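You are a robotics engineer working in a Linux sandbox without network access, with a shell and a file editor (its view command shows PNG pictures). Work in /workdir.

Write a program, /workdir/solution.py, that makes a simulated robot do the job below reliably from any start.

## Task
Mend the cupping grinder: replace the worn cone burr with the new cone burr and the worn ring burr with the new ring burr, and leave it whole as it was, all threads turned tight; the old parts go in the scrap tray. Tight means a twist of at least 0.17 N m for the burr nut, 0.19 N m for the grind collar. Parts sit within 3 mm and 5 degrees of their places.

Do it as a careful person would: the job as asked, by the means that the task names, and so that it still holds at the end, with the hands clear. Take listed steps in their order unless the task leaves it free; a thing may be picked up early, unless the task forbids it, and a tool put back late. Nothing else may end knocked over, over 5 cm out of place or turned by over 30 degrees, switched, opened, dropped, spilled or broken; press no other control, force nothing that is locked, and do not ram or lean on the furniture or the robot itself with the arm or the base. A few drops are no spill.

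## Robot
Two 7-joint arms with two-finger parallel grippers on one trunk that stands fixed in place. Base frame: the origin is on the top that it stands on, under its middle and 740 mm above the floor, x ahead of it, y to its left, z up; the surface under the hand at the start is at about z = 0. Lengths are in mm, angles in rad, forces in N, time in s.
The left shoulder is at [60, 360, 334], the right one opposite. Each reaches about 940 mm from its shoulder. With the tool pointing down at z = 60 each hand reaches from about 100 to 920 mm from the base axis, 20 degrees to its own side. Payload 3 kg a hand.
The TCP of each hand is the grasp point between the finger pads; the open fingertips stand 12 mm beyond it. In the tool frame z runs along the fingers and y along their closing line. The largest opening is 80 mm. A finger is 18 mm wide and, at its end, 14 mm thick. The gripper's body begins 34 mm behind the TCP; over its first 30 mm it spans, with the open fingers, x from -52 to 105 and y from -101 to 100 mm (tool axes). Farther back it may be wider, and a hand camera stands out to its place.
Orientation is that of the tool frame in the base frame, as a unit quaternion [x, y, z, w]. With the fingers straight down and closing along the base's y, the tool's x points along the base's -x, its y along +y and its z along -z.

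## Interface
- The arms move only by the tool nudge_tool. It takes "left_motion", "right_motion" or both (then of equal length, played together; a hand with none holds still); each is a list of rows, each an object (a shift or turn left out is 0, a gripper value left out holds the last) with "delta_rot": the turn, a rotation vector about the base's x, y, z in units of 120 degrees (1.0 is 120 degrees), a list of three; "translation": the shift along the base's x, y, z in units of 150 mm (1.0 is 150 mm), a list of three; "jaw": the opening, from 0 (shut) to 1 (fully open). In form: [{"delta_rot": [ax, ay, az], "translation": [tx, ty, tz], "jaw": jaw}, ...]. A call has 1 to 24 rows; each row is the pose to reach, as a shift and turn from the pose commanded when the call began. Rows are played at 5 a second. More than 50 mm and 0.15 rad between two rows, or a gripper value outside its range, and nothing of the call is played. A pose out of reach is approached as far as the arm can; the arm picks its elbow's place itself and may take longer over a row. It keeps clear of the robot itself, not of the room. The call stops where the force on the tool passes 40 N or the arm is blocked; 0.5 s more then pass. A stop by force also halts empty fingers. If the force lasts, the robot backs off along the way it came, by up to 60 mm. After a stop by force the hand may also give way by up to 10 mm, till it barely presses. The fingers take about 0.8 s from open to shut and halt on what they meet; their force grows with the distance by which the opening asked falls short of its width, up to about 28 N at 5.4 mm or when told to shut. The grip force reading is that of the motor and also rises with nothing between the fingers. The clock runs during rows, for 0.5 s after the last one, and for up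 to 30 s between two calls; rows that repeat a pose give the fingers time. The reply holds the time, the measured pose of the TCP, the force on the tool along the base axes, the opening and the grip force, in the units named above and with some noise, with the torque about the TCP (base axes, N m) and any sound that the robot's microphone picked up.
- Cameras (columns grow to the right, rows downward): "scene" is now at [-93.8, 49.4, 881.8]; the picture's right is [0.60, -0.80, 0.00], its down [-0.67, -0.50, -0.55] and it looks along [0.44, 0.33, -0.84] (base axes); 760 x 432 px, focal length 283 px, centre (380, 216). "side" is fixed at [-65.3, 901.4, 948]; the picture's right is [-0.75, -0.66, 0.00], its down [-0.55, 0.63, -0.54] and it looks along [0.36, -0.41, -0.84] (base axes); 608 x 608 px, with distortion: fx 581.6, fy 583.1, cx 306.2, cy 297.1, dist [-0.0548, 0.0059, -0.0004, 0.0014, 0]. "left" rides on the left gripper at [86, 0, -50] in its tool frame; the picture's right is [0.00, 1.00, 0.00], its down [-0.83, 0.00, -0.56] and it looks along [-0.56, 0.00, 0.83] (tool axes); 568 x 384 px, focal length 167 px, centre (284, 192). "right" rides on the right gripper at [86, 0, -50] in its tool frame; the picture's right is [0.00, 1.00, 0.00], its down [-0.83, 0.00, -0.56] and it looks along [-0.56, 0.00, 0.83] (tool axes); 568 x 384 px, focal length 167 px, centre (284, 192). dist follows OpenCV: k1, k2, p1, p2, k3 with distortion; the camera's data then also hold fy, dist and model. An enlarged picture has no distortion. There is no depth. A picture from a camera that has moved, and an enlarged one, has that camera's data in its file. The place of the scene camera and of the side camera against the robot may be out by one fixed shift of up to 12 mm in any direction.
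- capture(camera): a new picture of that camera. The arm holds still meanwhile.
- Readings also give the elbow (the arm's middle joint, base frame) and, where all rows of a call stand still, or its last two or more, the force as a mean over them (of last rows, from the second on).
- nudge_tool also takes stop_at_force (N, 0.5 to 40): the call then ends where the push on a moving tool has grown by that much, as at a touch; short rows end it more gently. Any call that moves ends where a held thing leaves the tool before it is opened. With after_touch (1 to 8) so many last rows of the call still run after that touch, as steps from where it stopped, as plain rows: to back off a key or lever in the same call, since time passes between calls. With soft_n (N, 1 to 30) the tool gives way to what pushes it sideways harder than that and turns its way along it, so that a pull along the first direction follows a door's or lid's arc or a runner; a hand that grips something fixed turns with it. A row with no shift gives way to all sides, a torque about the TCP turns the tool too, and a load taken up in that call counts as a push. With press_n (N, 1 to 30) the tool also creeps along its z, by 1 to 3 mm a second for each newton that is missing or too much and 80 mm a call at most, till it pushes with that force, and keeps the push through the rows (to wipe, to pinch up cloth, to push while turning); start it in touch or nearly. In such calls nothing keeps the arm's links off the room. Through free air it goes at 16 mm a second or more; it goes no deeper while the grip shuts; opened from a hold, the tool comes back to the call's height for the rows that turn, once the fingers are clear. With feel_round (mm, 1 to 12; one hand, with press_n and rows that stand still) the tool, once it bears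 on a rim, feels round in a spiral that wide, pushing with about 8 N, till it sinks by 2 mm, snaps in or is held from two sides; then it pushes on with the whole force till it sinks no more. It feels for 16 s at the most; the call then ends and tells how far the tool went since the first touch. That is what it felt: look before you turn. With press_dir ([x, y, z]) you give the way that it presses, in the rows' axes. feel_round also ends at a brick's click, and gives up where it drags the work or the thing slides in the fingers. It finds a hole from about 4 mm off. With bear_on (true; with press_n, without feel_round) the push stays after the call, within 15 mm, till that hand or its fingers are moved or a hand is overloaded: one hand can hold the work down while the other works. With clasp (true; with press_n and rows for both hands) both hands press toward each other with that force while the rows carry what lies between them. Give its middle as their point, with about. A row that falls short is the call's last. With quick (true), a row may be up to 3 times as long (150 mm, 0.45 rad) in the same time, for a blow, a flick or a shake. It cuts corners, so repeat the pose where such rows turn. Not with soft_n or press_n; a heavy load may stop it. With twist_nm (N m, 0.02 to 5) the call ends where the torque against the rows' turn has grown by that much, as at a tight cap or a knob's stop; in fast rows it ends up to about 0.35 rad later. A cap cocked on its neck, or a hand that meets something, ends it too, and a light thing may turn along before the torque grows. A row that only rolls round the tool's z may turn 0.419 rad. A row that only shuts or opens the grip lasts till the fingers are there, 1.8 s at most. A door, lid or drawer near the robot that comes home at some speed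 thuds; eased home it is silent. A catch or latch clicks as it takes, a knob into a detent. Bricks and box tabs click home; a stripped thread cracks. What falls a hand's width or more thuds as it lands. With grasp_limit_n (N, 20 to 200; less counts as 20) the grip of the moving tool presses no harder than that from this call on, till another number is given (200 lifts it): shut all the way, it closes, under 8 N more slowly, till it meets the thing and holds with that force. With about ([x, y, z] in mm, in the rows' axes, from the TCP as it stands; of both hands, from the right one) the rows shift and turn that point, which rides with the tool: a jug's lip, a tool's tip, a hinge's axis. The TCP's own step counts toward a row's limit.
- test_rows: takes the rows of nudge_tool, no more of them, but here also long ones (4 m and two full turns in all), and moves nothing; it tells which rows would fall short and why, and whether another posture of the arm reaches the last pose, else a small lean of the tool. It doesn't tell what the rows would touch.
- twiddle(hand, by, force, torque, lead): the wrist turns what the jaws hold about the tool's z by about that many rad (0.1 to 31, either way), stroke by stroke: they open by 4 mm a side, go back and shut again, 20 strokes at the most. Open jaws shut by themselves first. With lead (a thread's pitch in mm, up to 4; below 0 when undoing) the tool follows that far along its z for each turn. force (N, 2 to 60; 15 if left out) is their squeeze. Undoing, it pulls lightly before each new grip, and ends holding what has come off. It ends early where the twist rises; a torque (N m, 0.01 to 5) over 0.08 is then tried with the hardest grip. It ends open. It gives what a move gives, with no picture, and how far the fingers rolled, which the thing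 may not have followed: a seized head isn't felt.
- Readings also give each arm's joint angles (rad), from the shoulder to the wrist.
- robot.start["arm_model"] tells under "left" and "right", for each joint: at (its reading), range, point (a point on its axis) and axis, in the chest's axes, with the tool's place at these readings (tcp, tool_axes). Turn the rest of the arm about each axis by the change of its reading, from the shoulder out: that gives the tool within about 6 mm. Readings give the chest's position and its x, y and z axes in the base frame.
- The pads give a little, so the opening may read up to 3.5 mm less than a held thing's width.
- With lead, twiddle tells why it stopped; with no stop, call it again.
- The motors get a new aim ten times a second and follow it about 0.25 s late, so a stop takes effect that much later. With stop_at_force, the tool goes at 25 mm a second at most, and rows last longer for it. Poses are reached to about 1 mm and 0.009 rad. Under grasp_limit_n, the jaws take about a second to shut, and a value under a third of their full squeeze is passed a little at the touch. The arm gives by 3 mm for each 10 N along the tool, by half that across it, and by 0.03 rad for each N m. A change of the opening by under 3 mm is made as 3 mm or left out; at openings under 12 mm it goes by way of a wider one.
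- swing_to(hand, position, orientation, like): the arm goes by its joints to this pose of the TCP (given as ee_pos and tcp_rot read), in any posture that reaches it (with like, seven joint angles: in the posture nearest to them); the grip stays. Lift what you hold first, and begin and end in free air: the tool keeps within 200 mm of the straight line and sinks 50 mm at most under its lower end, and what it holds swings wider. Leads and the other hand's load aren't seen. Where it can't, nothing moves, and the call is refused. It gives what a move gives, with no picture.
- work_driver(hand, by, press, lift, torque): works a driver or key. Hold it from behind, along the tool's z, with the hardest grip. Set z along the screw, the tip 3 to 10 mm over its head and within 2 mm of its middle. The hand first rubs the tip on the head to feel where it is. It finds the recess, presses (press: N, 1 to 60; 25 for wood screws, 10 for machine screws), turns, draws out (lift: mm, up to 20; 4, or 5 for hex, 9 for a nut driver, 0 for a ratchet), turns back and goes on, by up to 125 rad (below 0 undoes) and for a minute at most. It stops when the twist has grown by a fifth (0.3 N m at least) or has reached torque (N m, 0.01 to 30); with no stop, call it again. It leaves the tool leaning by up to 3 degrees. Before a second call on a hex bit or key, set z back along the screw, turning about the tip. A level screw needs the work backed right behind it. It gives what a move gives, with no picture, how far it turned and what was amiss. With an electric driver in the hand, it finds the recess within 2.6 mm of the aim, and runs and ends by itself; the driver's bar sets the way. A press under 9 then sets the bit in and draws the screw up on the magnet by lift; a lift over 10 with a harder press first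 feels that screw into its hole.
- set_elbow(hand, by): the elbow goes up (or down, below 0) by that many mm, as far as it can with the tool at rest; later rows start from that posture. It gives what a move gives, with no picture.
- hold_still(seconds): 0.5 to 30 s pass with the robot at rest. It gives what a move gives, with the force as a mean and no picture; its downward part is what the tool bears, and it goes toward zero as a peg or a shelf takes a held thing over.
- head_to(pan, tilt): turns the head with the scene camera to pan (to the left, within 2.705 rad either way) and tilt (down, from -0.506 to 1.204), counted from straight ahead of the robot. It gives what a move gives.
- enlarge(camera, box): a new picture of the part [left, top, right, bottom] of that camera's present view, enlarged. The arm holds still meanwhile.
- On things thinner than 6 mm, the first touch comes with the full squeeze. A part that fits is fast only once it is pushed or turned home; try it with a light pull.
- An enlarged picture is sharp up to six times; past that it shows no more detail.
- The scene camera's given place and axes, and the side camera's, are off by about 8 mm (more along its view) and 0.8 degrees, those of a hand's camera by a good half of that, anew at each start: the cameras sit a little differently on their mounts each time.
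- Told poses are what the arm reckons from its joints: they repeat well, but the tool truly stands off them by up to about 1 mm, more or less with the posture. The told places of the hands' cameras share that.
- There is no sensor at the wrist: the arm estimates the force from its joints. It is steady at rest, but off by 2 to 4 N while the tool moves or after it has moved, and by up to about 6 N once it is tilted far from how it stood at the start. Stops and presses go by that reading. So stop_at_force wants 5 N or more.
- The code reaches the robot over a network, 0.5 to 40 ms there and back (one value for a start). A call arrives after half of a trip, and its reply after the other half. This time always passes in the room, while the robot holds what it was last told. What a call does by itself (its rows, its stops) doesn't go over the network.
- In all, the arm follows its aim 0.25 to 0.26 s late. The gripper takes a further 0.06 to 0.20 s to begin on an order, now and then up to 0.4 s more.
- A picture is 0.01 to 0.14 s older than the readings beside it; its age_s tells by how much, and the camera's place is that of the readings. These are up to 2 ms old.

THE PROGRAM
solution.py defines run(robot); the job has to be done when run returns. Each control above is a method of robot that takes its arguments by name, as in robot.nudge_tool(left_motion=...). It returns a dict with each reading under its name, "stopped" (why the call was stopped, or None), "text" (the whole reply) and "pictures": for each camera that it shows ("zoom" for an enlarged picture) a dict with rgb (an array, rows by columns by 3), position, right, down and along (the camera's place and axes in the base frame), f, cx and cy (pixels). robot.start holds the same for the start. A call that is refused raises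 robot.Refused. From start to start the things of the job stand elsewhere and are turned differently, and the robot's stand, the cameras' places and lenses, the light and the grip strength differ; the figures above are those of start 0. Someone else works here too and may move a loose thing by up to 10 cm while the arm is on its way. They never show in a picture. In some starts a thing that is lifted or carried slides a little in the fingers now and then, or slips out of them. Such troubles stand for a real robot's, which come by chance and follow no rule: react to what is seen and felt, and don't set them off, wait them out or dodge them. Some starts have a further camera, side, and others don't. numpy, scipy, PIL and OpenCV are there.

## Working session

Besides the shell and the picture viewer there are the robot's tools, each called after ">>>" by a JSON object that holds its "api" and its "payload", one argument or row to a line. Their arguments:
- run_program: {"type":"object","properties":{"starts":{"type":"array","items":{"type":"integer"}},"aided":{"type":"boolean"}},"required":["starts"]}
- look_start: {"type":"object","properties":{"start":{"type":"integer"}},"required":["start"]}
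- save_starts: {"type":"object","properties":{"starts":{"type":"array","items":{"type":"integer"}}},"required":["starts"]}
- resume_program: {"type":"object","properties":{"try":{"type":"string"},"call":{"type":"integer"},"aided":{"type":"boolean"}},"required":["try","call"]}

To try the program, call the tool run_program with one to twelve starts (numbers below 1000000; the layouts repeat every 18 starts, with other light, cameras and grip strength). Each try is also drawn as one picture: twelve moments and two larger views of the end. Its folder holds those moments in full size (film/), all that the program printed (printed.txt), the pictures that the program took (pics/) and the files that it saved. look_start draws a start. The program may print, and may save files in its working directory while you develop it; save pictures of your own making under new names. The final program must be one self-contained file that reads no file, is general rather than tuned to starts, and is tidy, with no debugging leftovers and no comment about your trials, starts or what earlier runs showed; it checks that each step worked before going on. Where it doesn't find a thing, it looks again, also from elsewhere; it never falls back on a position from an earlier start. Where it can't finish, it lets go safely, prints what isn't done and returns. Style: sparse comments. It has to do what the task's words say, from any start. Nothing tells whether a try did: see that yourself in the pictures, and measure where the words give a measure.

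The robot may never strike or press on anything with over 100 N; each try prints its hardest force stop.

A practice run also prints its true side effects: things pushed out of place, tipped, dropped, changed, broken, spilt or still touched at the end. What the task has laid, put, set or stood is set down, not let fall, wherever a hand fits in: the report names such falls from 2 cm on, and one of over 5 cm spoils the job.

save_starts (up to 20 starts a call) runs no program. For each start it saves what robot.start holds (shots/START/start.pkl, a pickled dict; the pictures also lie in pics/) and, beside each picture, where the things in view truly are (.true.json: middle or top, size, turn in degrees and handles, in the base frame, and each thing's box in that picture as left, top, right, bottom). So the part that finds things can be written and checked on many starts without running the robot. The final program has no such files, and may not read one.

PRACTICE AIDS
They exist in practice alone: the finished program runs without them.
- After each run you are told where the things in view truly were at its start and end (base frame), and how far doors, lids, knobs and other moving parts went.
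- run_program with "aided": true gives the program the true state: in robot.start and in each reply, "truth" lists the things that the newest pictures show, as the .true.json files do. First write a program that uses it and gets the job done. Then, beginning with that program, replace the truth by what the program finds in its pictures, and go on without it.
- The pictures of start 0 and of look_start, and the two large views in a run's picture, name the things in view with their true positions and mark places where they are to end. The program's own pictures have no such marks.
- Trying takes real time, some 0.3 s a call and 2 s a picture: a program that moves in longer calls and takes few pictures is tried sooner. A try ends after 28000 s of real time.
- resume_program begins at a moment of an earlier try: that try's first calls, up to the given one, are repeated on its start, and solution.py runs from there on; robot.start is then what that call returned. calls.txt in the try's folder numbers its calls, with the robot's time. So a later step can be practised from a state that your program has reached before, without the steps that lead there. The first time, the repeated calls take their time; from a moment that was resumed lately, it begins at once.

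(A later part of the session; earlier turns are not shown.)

```bash
cd /workdir; cat src/d_kin.py src/e_arm.py
```

```text
# ---------------------------------------------------------------- arm model

def two_turns(w1, w2, u, v, sign):
    """Angles a, b with spin(w1, a) spin(w2, b) u = v for square axes; NaN where there are none."""
    a, b = dot(v, w1), dot(u, w2)
    rest = dot(u, u) - a * a - b * b
    mid = np.outer(a, w1) + np.outer(b, w2) + np.outer(sign * np.sqrt(np.where(rest < 0, np.nan, rest)), np.cross(w1, w2))
    return angle_about(w1, mid, v), angle_about(w2, u, mid)


# Balls (x, y, z, radius) that cover the hand and its drive, in the tool frame.
HAND = np.array([(0, y, z, 24) for y in (-80, -48, -16, 16, 48, 80) for z in (-55, -90)]
                + [(-34, 0, -56, 21), (-34, 0, -85, 21), (93, 0, -66, 23), (55, 0, -90, 15), (0, 68, -130, 25), (0, -68, -130, 25),
                   (0, 0, -135, 45), (0, 0, -190, 45), (0, 0, -245, 46)], float)
NEAR, LINKS = 7, 15     # counts of balls up to the elbow and up to the wrist


class Chain:
    def __init__(self, model, chest):
        self.rest = np.array(model["at"], float)
        self.low, self.high = np.array(model["range"], float).T
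        self.points = np.array(model["point"], float) + chest
        self.axes = unit(np.array(model["axis"], float))
        self.tcp = np.array(model["tcp"], float) + chest
        self.tool = Rotation.from_matrix(np.transpose(model["tool_axes"])).as_matrix()
        self.shoulder = self.points[0]

    def forward(self, q):
        """Joint points, joint axes, TCP and tool frame for an array of postures."""
        q = np.atleast_2d(q)
        rot, shift = np.tile(np.eye(3), (len(q), 1, 1)), np.zeros((len(q), 3))
        points, axes = [], []
        for point, axis, angle in zip(self.points, self.axes, (q - self.rest).T):
            points.append(rot @ point + shift)
            axes.append(rot @ axis)
            rot = rot @ spin(axis, angle)
            shift = points[-1] - rot @ point
        return np.array(points), np.array(axes), rot @ self.tcp + shift, rot @ self.tool

    def inverse(self, position, rot, samples=120):
        """Postures that reach the pose, sampled along the last joint."""
        axes, points = self.axes, self.points
        whole = rot @ self.tool.T
        d7 = np.linspace(self.low[6], self.high[6], samples) - self.rest[6]
        upto6 = whole @ spin(axes[6], -d7)
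        reach = position + whole @ (points[6] - self.tcp) + upto6 @ (points[5] - points[6]) - points[0]
        lower, upper = points[5] - points[3], points[0] - points[3]
        cosine = (lower @ lower + upper @ upper - dot(reach, reach)) / (2 * norm(lower) * norm(upper))
        bend = angle_about(axes[3], lower, upper)
        d4 = bend - np.sign(bend) * np.arccos(np.clip(cosine, -1, 1))
        elbow = spin(axes[3], d4)
        found = []
        for wrist_side in (1, -1):
            d5, d6 = two_turns(axes[4], axes[5], -np.einsum("ni,nij->nj", reach, upto6), upper @ elbow - lower, wrist_side)
            good = np.isfinite(d5) & (abs(cosine) < 1)
            d5, d6 = np.nan_to_num([d5, d6])
            upto3 = upto6 @ (elbow @ spin(axes[4], d5) @ spin(axes[5], d6)).transpose(0, 2, 1)
            for shoulder_side in (1, -1):
                d1, d2 = np.nan_to_num(two_turns(axes[0], axes[1], axes[2], upto3 @ axes[2], shoulder_side))
                third = (spin(axes[0], d1) @ spin(axes[1], d2)).transpose(0, 2, 1) @ upto3
                d3 = angle_about(axes[2], axes[3], third @ axes[3])
                found.append(np.column_stack([d1, d2, d3, d4, d5, d6, d7])[good] + self.rest)
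        middle = (self.low + self.high) / 2
        q = wrap(np.concatenate(found) - middle) + middle
        return q[self.margin(q) > 0.025]

    def margin(self, q):
        return np.minimum(q - self.low, self.high - q).min(-1)

    def nearest(self, position, rot, like):
        q = self.inverse(position, rot, 240)
        return q[(norm(q - like) + 4 * np.maximum(0.15 - self.margin(q), 0)).argmin()] if len(q) else None

    def strain(self, q):
        """How awkward postures are: joints near their ends, the elbow out to the side."""
        points = self.forward(q)[0] - self.shoulder
        aside = abs(dot(points[3], unit(np.cross(points[4], UP))))
        return 6 * np.maximum(0.4 - self.margin(q), 0) + (aside / 250) ** 2 + np.maximum(150 - points[3][:, 2], 0) / 100

    def balls(self, q, extra=np.zeros((0, 4))):
        """Centres (postures x balls x 3) and radii of balls that cover the arm."""
        points, axes, tcp, rot = self.forward(q)
        shoulder, elbow, wrist = points[0], points[3], points[4]
        fore = axes[4] * dot(elbow - wrist, axes[4])[:, None]
        links = ([(shoulder + side * 72 * axes[1], 58) for side in (1, -1)]
                 + [(shoulder + share * (points[2] - shoulder), 60) for share in (0.3, 0.55, 0.8)]
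                 + [(elbow + side * 55 * axes[3], 60) for side in (1, -1)]
                 + [(wrist + share * fore, 58) for share in (0.85, 0.65, 0.5)]
                 + [(wrist + share * fore + 78 * axes[5], 50) for share in (0.4, 0.2, 0.0)]
                 + [(wrist, 52), ((wrist + points[6]) / 2 - 45 * rot[..., 2], 48)])
        tool = np.concatenate([HAND, extra])
        centres = np.concatenate([np.stack([c for c, _ in links], 1), tcp[:, None] + tool[:, :3] @ rot.transpose(0, 2, 1)], 1)
        return centres, np.concatenate([[r for _, r in links], tool[:, 3]])


def solid(middle, half=(0, 0, 0), rot=np.eye(3), disc=0.0, ball=0.0):
    """An obstacle: a box, widened by a disc in its own plane and then by a ball."""
    return np.concatenate([middle, half, np.ravel(rot), [disc, ball]])


def column(place, radius, top, bottom=0.0):
    return solid(at_height(place, (top + bottom) / 2), (0, 0, (top - bottom) / 2), disc=radius)


def distances(points, solids):
    """From each point to the nearest solid."""
    least = np.full(points.shape[:-1], np.inf)
    for each in solids:
        out = np.maximum(abs((points - each[:3]) @ each[6:15].reshape(3, 3)) - each[3:6], 0)
        flat = np.maximum(np.hypot(out[..., 0], out[..., 1]) - each[15], 0)
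        least = np.minimum(least, np.hypot(flat, out[..., 2]) - each[16])
    return least


# ---------------------------------------------------------------- arms

class Arm:
    def __init__(self, room, name):
        self.room, self.name = room, name
        self.chain = Chain(room.readings["arm_model"][name], np.array(room.readings["chest position"]))
        self.base = at_height(self.chain.shoulder, 0)
        self.stand = [column(self.base, 75, 270), column(self.base, 88, 70), solid(self.base + [-77, 0, 8], (77, 97, 8)),
                      solid(self.base + [-70, 0, 70], (75, 72, 70), ball=10)]
        fold = 0.3 if name == "right" else 0.0
        self.parked = np.array([2.0 * np.sign(self.base[1] * self.chain.axes[0, 2]), -0.25 - fold, 0, 1.95 + fold, 0, 1.44, -0.8])
        wide = View(room.readings["pictures"][name])
        self.lens = wide.moved(self.rot.T, -self.rot.T @ self.position)
        self.mount = self.axis = None   # how its camera sits, and where it has the grinder's axis
        self.part = self.held = None    # what the hand holds, and its pose in the tool frame
        self.failed = []                # poses that it could not get to

    def read(self, key):
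        return np.array(self.room.readings[f"{self.name}_{key}"], float)

    position = property(lambda self: self.read("ee_pos"))
    rot = property(lambda self: Rotation.from_quat(self.read("tcp_rot")).as_matrix())
    joints = property(lambda self: self.read("joint angles"))
    opening = property(lambda self: float(self.read("opening")))
    twist = property(lambda self: self.read("torque")[2])
    camera = property(lambda self: self.lens.moved(self.rot, self.position))
    carried = property(lambda self: self.held.moved(self.rot, self.position))

    def look(self, point, radius):
        picture = self.room.enlarge(self.name, self.camera, point, radius)
        return View(picture, self.mount, (self.position, self.rot, self.opening))

    def act(self, control, **arguments):
        """Tells whether the move was stopped."""
        stopped = self.room.call(control, **arguments)["stopped"]
        if stopped and self.part and "left the tool" in stopped:
            raise Dropped(self.part.name + " slipped")
        return bool(stopped)

    # ---- short moves

    def play(self, steps, opening=None, **options):
        """Play (shift, turn) steps; tells whether the call was stopped."""
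        rows = [{"translation": list(shift / 150), "delta_rot": list(turn * 3 / TURN)} for shift, turn in steps]
        if opening is not None:
            rows = [{**row, "jaw": min(opening / 80, 1.0)} for row in rows]
        return self.act("nudge_tool", **{f"{self.name}_motion": rows}, **options)

    def move(self, shift, turn=np.zeros(3), step=30, settle=0, **options):
        count = int(np.clip(np.ceil(max(norm(shift) / step, norm(turn) / 0.12)), 1, 24 - settle))
        shares = np.minimum(np.arange(1, count + settle + 1) / count, 1)
        return self.play([(share * shift, share * turn) for share in shares], **options)

    def roll(self, angle, pitch=0.0, step=0.41, about=None, **options):
        """Turn about the upright through about, rising as a thread of that pitch does."""
        arm = np.zeros(3) if about is None else self.position - about
        angles = np.linspace(0, angle, int(np.clip(np.ceil(abs(angle) / step), 1, 24)) + 1)[1:]
        return self.play([(spin(UP, a) @ arm - arm + UP * pitch * a / TURN, a * UP) for a in angles], **options)

    def roll_left(self, way):
        """How far the wrist can still roll; way is 1 for anticlockwise, -1 for clockwise."""
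        q = self.joints
        rising = way * self.chain.forward(q)[1][6, 0, 2] > 0
        return (self.chain.high[6] - q[6] if rising else q[6] - self.chain.low[6]) - 0.3

    def grip(self, opening):
        self.play([(np.zeros(3), np.zeros(3))] * 2, opening)

    def reach(self, position, rot=None, within=0.6):
        """Go straight to the pose and correct what is missing."""
        rot = self.rot if rot is None else rot
        for _ in range(4):
            shift, turn = position - self.position, turn_of(rot @ self.rot.T)
            if norm(shift) < within and norm(turn) < within / 50:
                return
            if self.move(shift, turn):
                raise Trouble(f"the {self.name} hand met something")
        if norm(position - self.position) > within + 3:
            raise OutOfReach(f"the {self.name} hand fell short")

    def sink(self, z, step=2.0, force=6):
        """Go down to z or till something is touched; tells whether it was."""
        return self.move((z - self.position[2]) * UP, step=step, stop_at_force=force)

    # ---- long moves

    def load(self, opening):
        """Balls that cover the fingers and what they hold, in the tool frame."""
        balls = [(0, side * (opening / 2 + out), z, radius)
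                 for side in (1, -1) for out, z, radius in ((6, 0, 10), (14, -20, 14))]
        if self.part:
            middle = self.held.foot + self.held.axis * self.part.height / 2
            balls.append((*middle, np.hypot(self.part.radius, self.part.height / 2)))
        return np.array(balls, float)

    def links(self, q, margin=0.0):
        centres, radii = self.chain.balls(q)
        return [solid(centre, ball=radius + margin) for centre, radius in zip(centres[0], radii)]

    def clearance(self, q, solids, extra):
        """The gap round each ball of the arm, for each posture."""
        centres, radii = self.chain.balls(q, extra)
        gap = distances(centres, solids)
        gap[:, NEAR:] = np.minimum(gap[:, NEAR:], distances(centres[:, NEAR:], self.stand))
        own = norm(centres[:, LINKS:, None] - centres[:, None, :NEAR]) - radii[:NEAR]
        gap[:, LINKS:] = np.minimum(gap[:, LINKS:], own.min(-1))
        return gap - radii

    def postures(self, options, solids, opening, rise):
        """For (position, frame, cost) options: (cost, posture higher by rise, option), best first."""
        ranked, fingers = [], self.load(opening)[:4]
        options = [(position, rot, cost + sum(3 for place, frame in self.failed if norm(place - position) < 30
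                                              and norm(turn_of(frame @ rot.T)) < 0.28)) for position, rot, cost in options]
        for option in sorted(options, key=lambda each: each[2]):
            position, rot, cost = option
            if len(ranked) > 3 and cost > ranked[3][0]:
                break
            q = self.chain.inverse(position, rot)
            cost = cost + self.chain.strain(q) + 0.15 * norm(q - self.joints)
            q, cost = q[np.argsort(cost)[:40]], np.sort(cost)[:40]
            gap = self.clearance(q, solids, fingers)
            cost = cost + (np.maximum(1 - gap / 25, 0) ** 3).sum(1) * 2 + np.where(gap.min(1) > 1, 0, np.inf)
            for index in np.argsort(cost)[:min(3, np.isfinite(cost).sum())]:
                above = self.chain.nearest(position + rise * UP, rot, q[index])
                if (above is not None and norm(above - q[index]) < 0.8
                        and self.clearance(np.linspace(q[index], above, 4), solids, fingers).min() > 1):
                    ranked.append((cost[index] + self.chain.strain(above[None])[0] / 2, above, option))
                    ranked.sort(key=lambda entry: entry[0])
                    break
        return ranked

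    def waypoints(self, ends):
        """Postures above the two ends of a move and between them."""
        _, _, places, rots = self.chain.forward(ends)
        nodes = [self.chain.nearest(at_height(place, z), rot, q) for q, place, rot in zip(ends, places, rots)
                 for z in (place[2] + 50, place[2] + 120, 330, 430) if z > place[2]]
        between = np.linspace(*ends, 4)
        for q, place, rot in zip(between, *self.chain.forward(between)[2:]):
            out = unit(at_height(place - self.base, 0))
            nodes += [self.chain.nearest(self.base + far * out + z * UP, tool_down(yaw_of(rot)), q)
                      for far, z in ((340, 400), (450, 400), (400, 520))]
            nodes += [q - lift * np.eye(7)[1] for lift in (0.25, 0.5)]
        return [q for q in nodes if q is not None]

    def route(self, goal, solids, gap, scatter):
        """Postures that lead to goal and keep that gap, or None; scatter adds so many chance ones to choose from."""
        ends, extra = np.array([self.joints, goal]), self.load(self.opening)
        need = np.minimum(self.clearance(ends, solids, extra).min(0) - 2, gap)
        lowest = np.minimum(self.chain.balls(ends, extra)[0][..., 2].min(0) - 5, 110 + gap)

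        def free(q):
            return ((self.clearance(q, solids, extra) > need) & (self.chain.balls(q, extra)[0][..., 2] > lowest)).all(1)

        chance = np.linspace(*ends, scatter) + self.room.rng.normal(0, 0.35, (scatter, 7))
        nodes = np.array([*ends, *(q for q in [*self.waypoints(ends), *chance] if self.chain.margin(q) > 0.025)])
        nodes = nodes[free(nodes)]
        lengths = norm(nodes[:, None] - nodes) + 0.6 + np.maximum(self.chain.forward(nodes)[3][:, 2, 2] + 1, 0) * 20
        passed = set()
        while True:
            total, before = dijkstra(lengths, indices=0, return_predecessors=True)
            if np.isinf(total[1]):
                return None
            path = [1]
            while path[0]:
                path.insert(0, before[path[0]])
            for a, b in set(zip(path, path[1:])) - passed:
                q = np.linspace(nodes[a], nodes[b], int(abs(nodes[a] - nodes[b]).max() / 0.03) + 5)
                if not free(q).all():
                    lengths[a, b] = lengths[b, a] = 0
                    break
                passed.add((a, b))
            else:
                return nodes[path[1:]]

    def swing(self, goal, splits=2):
        """Go by the joints, in pieces that keep the tool near a straight line; what is refused goes by rows."""
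        start = self.joints
        _, _, places, rots = self.chain.forward(np.linspace(start, goal, 21))
        if (norm(places - np.linspace(places[0], places[-1], 21)).max() < 130
                and places[:, 2].min() > places[[0, -1], 2].min() - 30):
            try:
                stopped = self.act("swing_to", hand=self.name, position=list(places[-1]), like=list(goal),
                                   orientation=list(Rotation.from_matrix(rots[-1]).as_quat()))
            except OutOfReach:
                splits -= 1
            else:
                if stopped:
                    raise Trouble(f"the {self.name} arm met something")
                return
        if splits >= 0:
            self.swing((start + goal) / 2, splits)
            self.swing(goal, splits)
        else:
            self.glide(places, rots)

    def glide(self, places, rots):
        """Take the tool through the poses, leaving out what can be."""
        rows = max(norm(np.diff(places, axis=0)).max() / 40, norm(turn_of(rots[1:] @ rots[:-1].transpose(0, 2, 1))).max() / 0.12)
        picked = sorted(range(len(places) - 1, 0, -int(np.clip(1 / rows, 1, 10))))
        if self.play([(places[k] - places[0], turn_of(rots[k] @ rots[0].T)) for k in picked]):
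            raise Trouble(f"the {self.name} hand met something")
        if norm(self.position - places[-1]) > 15:
            raise OutOfReach(f"the {self.name} hand fell short")

    def follow(self, goal):
        for gap, scatter in ((20, 0), (10, 20), (4, 60)):
            path = self.route(goal, self.room.obstacles(self), gap, scatter)
            if path is not None:
                for q in path:
                    self.swing(q)
                return
        raise OutOfReach(f"the {self.name} arm has no way there")

    def travel(self, options, rise=0.0, opening=None, at_grinder=False, apart=None):
        """Go to a point above the best of the options and give that option."""
        opening = self.opening if opening is None else opening
        for _, q, option in self.postures(options, self.room.obstacles(self, at_grinder, apart), opening, rise)[:4]:
            with suppress(OutOfReach):
                self.follow(q)
                return option
            self.failed.append(option[:2])
        raise OutOfReach(f"the {self.name} arm cannot get there")

    def park(self):
        if abs(self.joints - self.parked).max() > 0.05:
            self.follow(self.parked)
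```

```bash
cd /workdir; cat src/f_room.py
```

```text
# ---------------------------------------------------------------- the room

TABLE = solid((0, 0, -50), (2000, 2000, 50))
SIDE_WALL = solid((0, -1060, 1000), (2000, 200, 1000))
MAST = [solid((15, 0, 50), (85, 60, 50)), solid((-50, 0, 435), (0, 0, 440), spin(heading(np.pi / 2), -0.115), disc=35),
        solid((-90, 0, 890), ball=120)]


class Room:
    """The robot with its latest readings, and what is known of the things round it."""

    def __init__(self, robot):
        self.robot, self.readings = robot, dict(robot.start)
        self.arms = [Arm(self, name) for name in ("left", "right")]
        self.active = None
        self.rng = np.random.default_rng(0)
        self.axis = self.leaflet = self.tray = self.slots = None
        self.poses = {}     # of the parts that stand somewhere
        self.clutter = None

    def call(self, control, **arguments):
        try:
            reply = getattr(self.robot, control)(**arguments)
        except self.robot.Refused as refusal:
            raise OutOfReach(f"{control} was refused: {refusal}") from refusal
        self.readings.update(reply)
        return reply

    def enlarge(self, name, camera, point, radius):
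        half = np.clip(radius * camera.scale(point) / camera.size[1], 1 / 12, 0.5) * camera.size
        middle = np.clip(camera.project(point) + 0.5, half, camera.size - half)
        box = np.clip([middle - half, middle + half], 0, camera.size)
        return self.call("enlarge", camera=name, box=box.ravel().tolist())["pictures"]["zoom"]

    def use(self, arm):
        """Let arm work, with the other one out of its way."""
        if self.active not in (None, arm):
            self.active.park()
        self.active = arm

    def on_grinder(self, pose):
        return pose.foot[2] > 100 and norm((pose.foot - self.axis)[:2]) < 30

    def things(self, at_grinder=False, apart=None):
        """Solids for all that stands on the table, but for what the hand is to work at."""
        if self.axis is None:
            return [solid((660, 0, 150), (450, 1000, 150))]
        solids = [solid(self.axis, (0, 0, 102), disc=37, ball=14), solid(self.axis, (72, 58, 10)),
                  solid(self.axis + [-65, 0, 65], (25, 16, 35))]
        if not at_grinder:
            solids.append(column(self.axis, 25, 163))
        for part, pose in self.poses.items():
            if part is not apart and not (at_grinder and self.on_grinder(pose)):
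                solids.append(solid(pose.foot + pose.axis * part.height / 2, (0, 0, part.height / 2), pose.frame, part.radius))
        if self.tray:
            middle, along = self.tray
            frame = Pose(middle, UP, along).frame
            for wall in np.array([(1, 0), (-1, 0), (0, 1), (0, -1)]):
                solids.append(solid(middle + frame @ [*(wall * (TRAY_SIZE / 2 - 2)), TRAY_RIM / 2],
                                    [*np.where(wall, 2, TRAY_SIZE / 2), TRAY_RIM / 2], frame))
        front, back = self.leaflet or (self.axis + [85, 0, 0], heading(0.0))
        frame = Pose(front, UP, back).frame @ spin(heading(np.pi / 2), LEAFLET_LEAN)
        solids.append(solid(front + frame @ [90, 0, LEAFLET_HEIGHT / 2],
                            (90, LEAFLET_WIDTH / (2 if self.leaflet else 1), LEAFLET_HEIGHT / 2), frame))
        return solids + [solid((front[0] + 400, 0, 1000), (200, 2000, 1000))]

    def obstacles(self, arm, at_grinder=False, apart=None):
        """Solids for all that the arm may hit; the other arm counts as parked if it is the one at work."""
        other = next(each for each in self.arms if each is not arm)
        links = other.links(other.parked if other is self.active else other.joints, 24)
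        return [TABLE, SIDE_WALL, *MAST, *other.stand, *links, *self.things(at_grinder, apart)]

    def furniture(self):
        return [*MAST, *self.arms[0].stand, *self.arms[1].stand, *self.things()]

    def cells(self, centre, radius, step):
        """Free points of the table round centre, nearest first."""
        ticks = np.arange(-(radius // step), radius // step + 1) * step
        cells = at_height(centre, 0) + np.stack(np.meshgrid(ticks, ticks, [0.0]), -1).reshape(-1, 3)
        cells = cells[np.argsort(norm(cells - centre))]
        free = distances(cells + 12 * UP, self.furniture()) > 2
        return cells[free & (norm((cells - centre)[:, :2]) < radius) & (cells[:, 0] > -40) & (cells[:, 0] < self.axis[0] + 190)]

    def in_sight(self, camera, cells, solids):
        """Which cells the camera sees from not too far aside, with nothing in between."""
        good = camera.shows(cells, 15) & (angle_between(unit(camera.eye - cells), UP) < 0.8)
        rays = cells[good, None] + np.linspace(0.08, 1, 20)[:, None] * (camera.eye - cells[good])[:, None]
        good[good] = distances(rays, solids).min(1, initial=np.inf) > 6
        return good

    def oversee(self, cells):
        """Take a hand to where its camera sees the first of the cells and many others."""
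        options, solids = [], self.furniture()
        for yaw in np.arange(8) * TURN / 8 + self.rng.uniform(0, TURN):
            for ahead in (-70, 40, 160):
                position, rot = at_height(cells[0] - ahead * heading(yaw), 360), tool_down(yaw)
                seen = self.in_sight(self.active.lens.moved(rot, position), cells[:150], solids)
                if seen[0]:
                    options.append((position, rot, -4 * seen.mean()))
        for arm in sorted(self.arms, key=lambda each: each is not self.active):
            if arm.postures(options, self.obstacles(arm), arm.opening, 0):
                self.use(arm)
                arm.travel(options)
                return

    def sweep(self, centre, radius):
        """Views that together show the table round centre, each with the spot it aims at."""
        def seen_now():
            return self.in_sight(self.active.camera, cells, self.furniture() + self.active.links(self.active.joints)[:LINKS])

        cells = self.cells(centre, radius, 30)
        while len(cells):
            seen = seen_now() if self.active.position[2] > 300 else np.zeros(len(cells), bool)
            if not seen[0] and seen.sum() < 12:
                with suppress(OutOfReach):
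                    self.oversee(cells)
                seen = seen_now()
                hidden = ~seen & (norm(cells - cells[0]) < 50)
                cells, seen = cells[~hidden], seen[~hidden]
            if seen.any():
                near = seen & (norm(cells - cells[seen][0]) < 230)
                spot = cells[near].mean(0)
                view = self.active.look(spot, 170)
                yield view, spot
                done = seen & view.shows(cells, 35)
                done[np.flatnonzero(seen)[norm(cells[seen] - spot).argmin()]] = True
                cells = cells[~done]

    def note_clutter(self, view):
        """Keep the points of the table that the view, taken with the arms parked, does not show to be bare."""
        cells = self.cells(self.axis, 520, 10)
        solids = self.things() + [each for arm in self.arms for each in arm.stand + arm.links(arm.parked)]
        self.clutter = KDTree(cells[~self.in_sight(view, cells, solids) | is_rough(view, cells)])

    def free_spot(self, part, arms, shun):
        """A bare place for the part that the arms reach well."""
        spots = self.cells(self.axis, 400, 20)
        solids = self.furniture() + [column(place, 30, 30) for place in shun]
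        if self.tray:
            solids.append(column(self.tray[0], 45, 20))
        gap = np.min([distances(spots + z * UP, solids) for z in (8, 60)] + [self.clutter.query(spots)[0] + 15], 0) - part.radius
        cost = (np.maximum(95 - gap, 0) / 30) ** 2 + np.maximum(35 - gap, 0) + norm(spots - self.axis) / 150
        for arm in self.arms:
            away = norm(spots - arm.base)
            cost += (np.maximum(abs(away - 520) - 170 if arm in arms else 270 - away, 0) / 20) ** 2
        return spots[np.argmin(cost + np.maximum(140 - spots[:, 0], 0))]
```

```bash
cd /workdir; cat src/g_job.py
```

```text
# ---------------------------------------------------------------- the job

HOVER = 50.0
YAWS = np.arange(24) * TURN / 24


class Job:
    def __init__(self, robot):
        self.room = Room(robot)
        self.shunned = []

    # ---- finding things

    def find_grinder(self):
        room = self.room
        for arm in room.arms:
            arm.park()
        first = room.readings["head pan, tilt"]
        for pan, tilt in (first, (0.0, 1.0), (0.7, 1.0), (-0.7, 1.0)):
            room.call("head_to", pan=pan, tilt=tilt)
            wide = View(room.call("capture", camera="scene")["pictures"]["scene"])
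            middle = wide.eye + wide.axes[:, 2] * (LID.seat - wide.eye[2]) / wide.axes[2, 2]
            for aside in (0, 300, -300):
                spot = middle + aside * wide.axes[:, 0] + 60 * unit(at_height(wide.axes[:, 2], 0))
                view = View(room.enlarge("scene", wide, spot, 240))
                pose = find_upright(view, LID, at_height(spot, LID.seat), 300, calibrated=False)
                if pose:
                    return at_height(pose.foot, 0), wide
        raise Trouble("the grinder was not found")

    def set_axis(self, axis, parts):
        self.room.axis = at_height(axis, 0)
        for part in parts:
            self.room.poses[part] = Pose(at_height(axis, part.seat))

    def calibrate(self, arm, part):
        """Learn how the hand's camera sits, from views of one part from all sides."""
        pose, views = self.room.poses[part], []
        for rise, yaw in ((50, 0), (50, 2.1), (130, 2.1), (130, -2.1), (50, -2.1), (130, 0)):
            above = pose.foot + (part.grip + rise) * UP
            try:
                arm.travel([(above, tool_down(yaw + turn, lean), abs(turn) + 9 * abs(lean))
                            for turn in (0, 0.4, -0.4) for lean in (0, 0.35, -0.35)])
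            except OutOfReach:
                continue
            view = arm.look(pose.foot + part.face * UP, part.radius + (25 if views else 50))
            seen = find_upright(view, part, pose.foot, 20 if views else 45, False, False)
            if seen:
                views.append((view, seen))
                pose = Pose(at_height(seen.foot, pose.foot[2]), lug=pose.lug)
        if len(views) < 3:
            raise Trouble(f"the {part.name} does not show well enough")
        arm.mount, self.room.poses[part], _ = solve_mount(views, part, pose)
        arm.lens.remount(arm.mount)

    def search(self, parts, centre, tray=False):
        """Look over the table, from ever new places, till the parts and the tray are found."""
        room, missing = self.room, list(parts)
        for part in parts:
            room.poses.pop(part, None)
        for radius in (470, 470, 700):
            for view, spot in room.sweep(centre, radius):
                for part in list(missing):
                    pose = find_upright(view, part, spot, 280, calibrated=room.active.mount is not None)
                    if pose:
                        room.poses[part] = Pose(at_height(pose.foot, 0))
                        missing.remove(part)
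                if tray:
                    room.tray = find_tray(view, spot, 330)
                    tray = room.tray is None
                if not missing and not tray:
                    return
        raise Trouble("not found: " + ", ".join([part.name for part in missing] + ["scrap tray"] * tray))

    def survey(self):
        room = self.room
        rough_axis, overview = self.find_grinder()
        self.set_axis(rough_axis, TAKE_OFF)
        lid = room.poses[LID]
        costs = {arm: self.effort(arm, LID, lid, self.grasps(LID, lid)) for arm in room.arms}
        for arm in sorted(room.arms, key=costs.get, reverse=True):
            if costs[arm] < 4 or arm is min(costs, key=costs.get):
                room.use(arm)
                self.calibrate(arm, LID)
                self.set_axis(room.poses[LID].foot, TAKE_OFF)
                arm.axis = room.axis
        room.leaflet = find_leaflet(room.active.look(room.axis, np.inf), room.axis)
        room.note_clutter(overview.moved(np.eye(3), room.axis - rough_axis))
        self.search([NEW_CONE, NEW_RING], room.axis, tray=True)

    # ---- taking

    def grasps(self, part, pose):
        """Ways to take the upright part, as (position, frame, cost)."""
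        leans = (0,) if self.room.on_grinder(pose) or part.wall else (0, 0.3, -0.3, 0.5, -0.5, 0.65, -0.65)
        options = []
        for yaw in YAWS:
            for lean in leans:
                rot = tool_down(yaw, lean)
                cost = 4 * (lean != 0) + 4 * abs(lean) + part.lugs * 12 * max(abs(pose.lug @ rot[:, 1]) - 0.55, 0)
                options.append((pose.foot + (part.grip + 4 * abs(lean)) * UP - part.wall * rot[:, 1], rot, cost))
        return options

    def effort(self, arm, part, pose, options):
        """How awkward the best of the options is for the arm; infinite if it has none."""
        ranked = arm.postures(options, self.room.obstacles(arm, self.room.on_grinder(pose), part), part.width + 8, HOVER)
        return ranked[0][0] if ranked else np.inf

    def serves(self, arm, part, goal):
        """The arm's effort to put the part at goal."""
        if self.room.on_grinder(goal) and arm.axis is None:
            return np.inf
        place = goal.foot + part.grip * UP
        return self.effort(arm, part, goal, [(place - part.wall * rot[:, 1], rot, 0) for rot in map(tool_down, YAWS)])

    def arm_for(self, part, goal):
        def cost(arm):
            onward = min(self.serves(arm, part, goal), 12) if goal else 0
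            return self.effort(arm, part, pose, self.grasps(part, pose)) + onward + (arm is not self.room.active)

        pose = self.room.poses[part]
        return min(self.room.arms, key=cost)

    def inspect(self, arm, part, pose, half=20):
        """The part's pose as the hand's camera sees it near pose, or None."""
        view = arm.look(pose.foot + (part.face - 6) * UP, part.radius + half)
        seen = find_upright(view, part, pose.foot, half, False)
        if seen and part.lugs:
            seen = Pose(seen.foot, lug=self.room.slots) if self.room.on_grinder(seen) else find_lugs(view, part, seen)[0]
        return seen

    def sight(self, part, goal):
        """Bring an open hand over the part and see where it is now. Gives arm, position and frame."""
        room = self.room
        for _ in range(6):
            arm = self.arm_for(part, goal)
            room.use(arm)
            if arm.mount is None:
                self.calibrate(arm, part)
            pose = room.poses[part]
            position, rot, _ = arm.travel(self.grasps(part, pose), HOVER, part.gape, room.on_grinder(pose), part)
            if part is WORN_RING and room.slots is None:
                room.slots = find_slots(arm.look(at_height(room.axis, 125), 55), room.axis)
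                if room.slots is None:
                    raise Trouble("the marks of the slots do not show")
            seen = self.inspect(arm, part, pose)
            if seen is None:
                self.search([part], pose.foot)
                continue
            room.poses[part] = seen
            if norm(seen.foot - pose.foot) < 5 and (not part.lugs or abs(seen.lug @ pose.lug) > 0.97):
                return arm, position + seen.foot - pose.foot, rot
        raise Trouble(f"the {part.name} cannot be seen well")

    def take(self, part, goal):
        """Grip the part, undo it if it is screwed on, and lift it clear. Gives the arm."""
        room = self.room
        for _ in range(4):
            arm, position, rot = self.sight(part, goal)
            pose = room.poses[part]
            screwed = part.pitch and room.on_grinder(pose)
            arm.grip(part.gape)
            if screwed:
                arm.roll(-arm.roll_left(-1))
                rot = tool_down(yaw_of(arm.rot))
            with suppress(OutOfReach):
                arm.reach(position + 22 * UP, rot, 1.0)
                if not arm.sink(position[2], 4) or arm.position[2] < position[2] + 2:
                    arm.reach(position, rot)
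                    arm.grip(0)
                    if part.fits(arm.opening):
                        break
                    arm.grip(part.gape)
            arm.failed.append((position, rot))
            arm.move((position[2] + HOVER - arm.position[2]) * UP)
        else:
            raise Trouble(f"the {part.name} cannot be gripped")
        held = pose.moved(arm.rot.T, -arm.rot.T @ arm.position)
        held.foot[1] = part.wall
        if screwed:
            self.unscrew(arm, part)
        arm.part, arm.held = part, held
        del room.poses[part]
        clear = part.entry + 25 if room.on_grinder(pose) else pose.foot[2] + HOVER
        arm.move((clear - arm.carried.foot[2]) * UP, step=12)
        self.check_hold(arm)
        return arm

    def unscrew(self, arm, part):
        """Turn the gripped part, stroke by stroke, till it follows a light pull."""
        place = arm.position
        while place[2] < part.entry + part.grip + 5:
            angle = arm.roll_left(1)
            arm.roll(angle, part.pitch)
            place[2] += part.pitch * angle / TURN
            before = arm.position[2]
            arm.move(4 * UP, step=2, settle=2)
            if arm.position[2] > before + 2.8:
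                return
            arm.move(-4 * UP)
            self.regrip(arm, part, place, -1)
        raise Trouble(f"the {part.name} does not come off")

    def regrip(self, arm, part, place, way):
        """Let go, wind the wrist that way, and grip again at place."""
        arm.grip(part.gape)
        arm.roll(way * arm.roll_left(way))
        arm.reach(place, tool_down(yaw_of(arm.rot)))
        arm.grip(0)
        if not part.fits(arm.opening):
            raise Trouble(f"the {part.name} is not between the fingers")

    def check_hold(self, arm):
        """See that the part is still held, and how it sits in the fingers."""
        part, pose = arm.part, arm.carried
        if not part.fits(arm.opening):
            raise Dropped(part.name + " slipped")
        view = arm.look(pose.foot + part.height / 2 * pose.axis, np.hypot(part.radius, part.height / 2) + 8)
        seen, _ = find_held(view, part, pose)
        arm.held = seen.moved(arm.rot.T, -arm.rot.T @ arm.position)

    # ---- putting

    def aim(self, arm, goal, rot):
        """The tool's pose, near rot, that has the held part upright at goal."""
        rot = swivel(rot @ arm.held.axis, UP) @ rot
        if arm.part.lugs and self.room.on_grinder(goal):
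            rot = spin(UP, wrap(angle_about(UP, rot @ arm.held.lug, goal.lug), np.pi)) @ rot
        return goal.foot - rot @ arm.held.foot, rot

    def bring(self, arm, goal, rise):
        """Carry the held part to rise over goal and see how it sits then."""
        options = [(*self.aim(arm, goal, tool_down(yaw)), 0) for yaw in YAWS]
        arm.travel(options, rise, arm.part.width + 7, self.room.on_grinder(goal))
        self.check_hold(arm)

    def release(self, arm, rise):
        part, pose = arm.part, arm.carried
        arm.grip(part.width + 8 + 10 * bool(part.wall))
        arm.part, self.room.poses[part] = None, pose
        arm.move(rise * UP, step=15)

    def set_down(self, arm, spot):
        """Stand the held part on spot; tells whether there was room for it."""
        part, goal = arm.part, Pose(spot)
        self.bring(arm, goal, HOVER)
        position, rot = self.aim(arm, goal, arm.rot)
        arm.reach(position + 30 * UP, rot, 1.5)
        if not arm.sink(position[2] + 4, 4) or arm.position[2] < position[2] + 6:
            arm.sink(position[2] - 4)
        if arm.position[2] > position[2] + 4:
            arm.move(30 * UP)
            return False
        self.release(arm, HOVER)
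        pose = self.room.poses[part]
        seen = self.inspect(arm, part, Pose(at_height(pose.foot, spot[2]), lug=pose.lug))
        if seen is None:
            raise Dropped(part.name + " does not stand where it was put")
        self.room.poses[part] = seen
        return True

    def lay_aside(self, arm, takers):
        for _ in range(10):
            spot = self.room.free_spot(arm.part, takers, self.shunned)
            with suppress(OutOfReach):
                if all(self.serves(each, arm.part, Pose(spot)) < 4 for each in takers) and self.set_down(arm, spot):
                    return
            self.shunned.append(spot)
        raise Trouble(f"there is no room for the {arm.part.name}")

    def insert(self, arm):
        """Lower the held part onto the grinder till it bears."""
        part = arm.part
        goal = Pose(at_height(arm.axis, part.seat), lug=self.room.slots)
        self.bring(arm, goal, part.entry + 25 - part.seat)
        if part.pitch:
            arm.roll(arm.roll_left(1))
        for _ in range(3):
            position, rot = self.aim(arm, goal, arm.rot)
            arm.reach(position + (part.entry + 5 - part.seat) * UP, rot, 0.4)
            arm.sink(position[2] - 3)
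            if arm.position[2] < position[2] + part.leeway:
                return
            arm.move((position[2] + part.entry + 15 - part.seat - arm.position[2]) * UP)
            self.check_hold(arm)
        raise Trouble(f"the {part.name} does not go on")

    def screw_on(self, arm):
        """Turn the part down its thread till it is tight."""
        part = arm.part
        place = at_height(arm.axis, arm.position[2])
        ahead, proofs = (arm.carried.foot[2] - part.seat) / part.pitch * TURN, 0
        while ahead > -4 * TURN:
            if arm.roll_left(-1) < 1.2:
                self.regrip(arm, part, place, 1)
            before = yaw_of(arm.rot)
            if part is NUT:
                proofs += ahead < 1 and self.slips(arm)
                angle = arm.roll_left(-1)
                arm.roll(-angle, part.pitch)
            elif ahead > TURN + 0.5:
                angle = min(ahead - TURN, arm.roll_left(-1))
                arm.roll(-angle, part.pitch)
            else:
                angle = min(1.2, arm.roll_left(-1))
                if arm.roll(-angle, part.pitch, 0.06, twist_nm=0.45):
                    angle = wrap(before - yaw_of(arm.rot))
                    proofs += 3 * self.resists(arm)
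            if proofs >= 3:
                return
            ahead -= angle
            place[2] = max(place[2] - part.pitch * angle / TURN, part.seat + part.grip)
        raise Trouble(f"the {part.name} does not get tight")

    @staticmethod
    def slips(arm):
        """Whether the held part is so fast that its corners force the turning fingers apart."""
        least = arm.opening
        for _ in range(6):
            arm.roll(-0.13)
            if arm.opening > least + 0.4:
                return True
            least = min(least, arm.opening)
        return False

    @staticmethod
    def resists(arm):
        """Whether the held part bears a lasting twist, as told by what goes when the fingers open."""
        loaded = arm.twist
        arm.grip(arm.part.gape)
        twist = loaded - arm.twist
        arm.grip(0)
        return twist > 0.26

    # ---- the steps

    def fetch(self, part, goal):
        """Get the part upright into a hand that can take it to goal, setting it down on the way if need be."""
        for _ in range(4):
            arm = self.take(part, goal)
            serves = self.serves(arm, part, goal) < np.inf
            if serves and angle_between(arm.held.axis, -UP) < 0.15:
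                return arm
            self.lay_aside(arm, [arm] if serves else self.room.arms)
        raise Trouble(f"no hand gets a good hold of the {part.name}")

    def remove(self, part):
        if self.room.on_grinder(self.room.poses[part]):
            arm = self.take(part, None)
            self.lay_aside(arm, [arm])

    def scrap(self, part):
        middle, along = self.room.tray
        frame, free = Pose(middle, UP, along).frame, np.maximum(TRAY_SIZE / 2 - part.radius - 18, 0)
        if (abs((self.room.poses[part].foot - middle) @ frame) < [*TRAY_SIZE / 2, 10]).all():
            return
        spots = [middle + frame @ [*(free * way), TRAY_FLOOR] for way in product((1, -1), (0, 1, -1))]
        spots = [Pose(spot) for spot in spots if distances(spot + 10 * UP, self.room.things()) > part.radius + 6]
        goal = min(spots, key=lambda spot: min(self.serves(arm, part, spot) for arm in self.room.arms))
        if not self.set_down(self.fetch(part, goal), goal.foot):
            raise Trouble("the scrap tray is not free")

    def install(self, part):
        seat = Pose(at_height(self.room.axis, part.seat), lug=self.room.slots)
        arm = self.fetch(part, seat)
        self.insert(arm)
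        if part.pitch:
            self.screw_on(arm)
        self.release(arm, HOVER)
        self.room.poses[part] = seat
        self.inspect(arm, part, seat)

    def recover(self, part):
        """Find the part again after it has got away."""
        arm = self.room.active
        last = arm.carried.foot if arm.part else self.room.poses[part].foot
        arm.part = None
        arm.move(40 * UP, opening=80)
        self.search([part], last)

    def persist(self, step, part):
        for _ in range(5):
            try:
                return step(part)
            except Dropped:
                self.recover(part)
        raise Trouble(f"the {part.name} keeps slipping")

    def work(self):
        self.survey()
        for part in TAKE_OFF:
            self.persist(self.scrap if part.colour == "rust" else self.remove, part)
        for part in PUT_ON:
            self.persist(self.install, part)
        self.room.active.park()


def run(robot):
    Job(robot).work()
```

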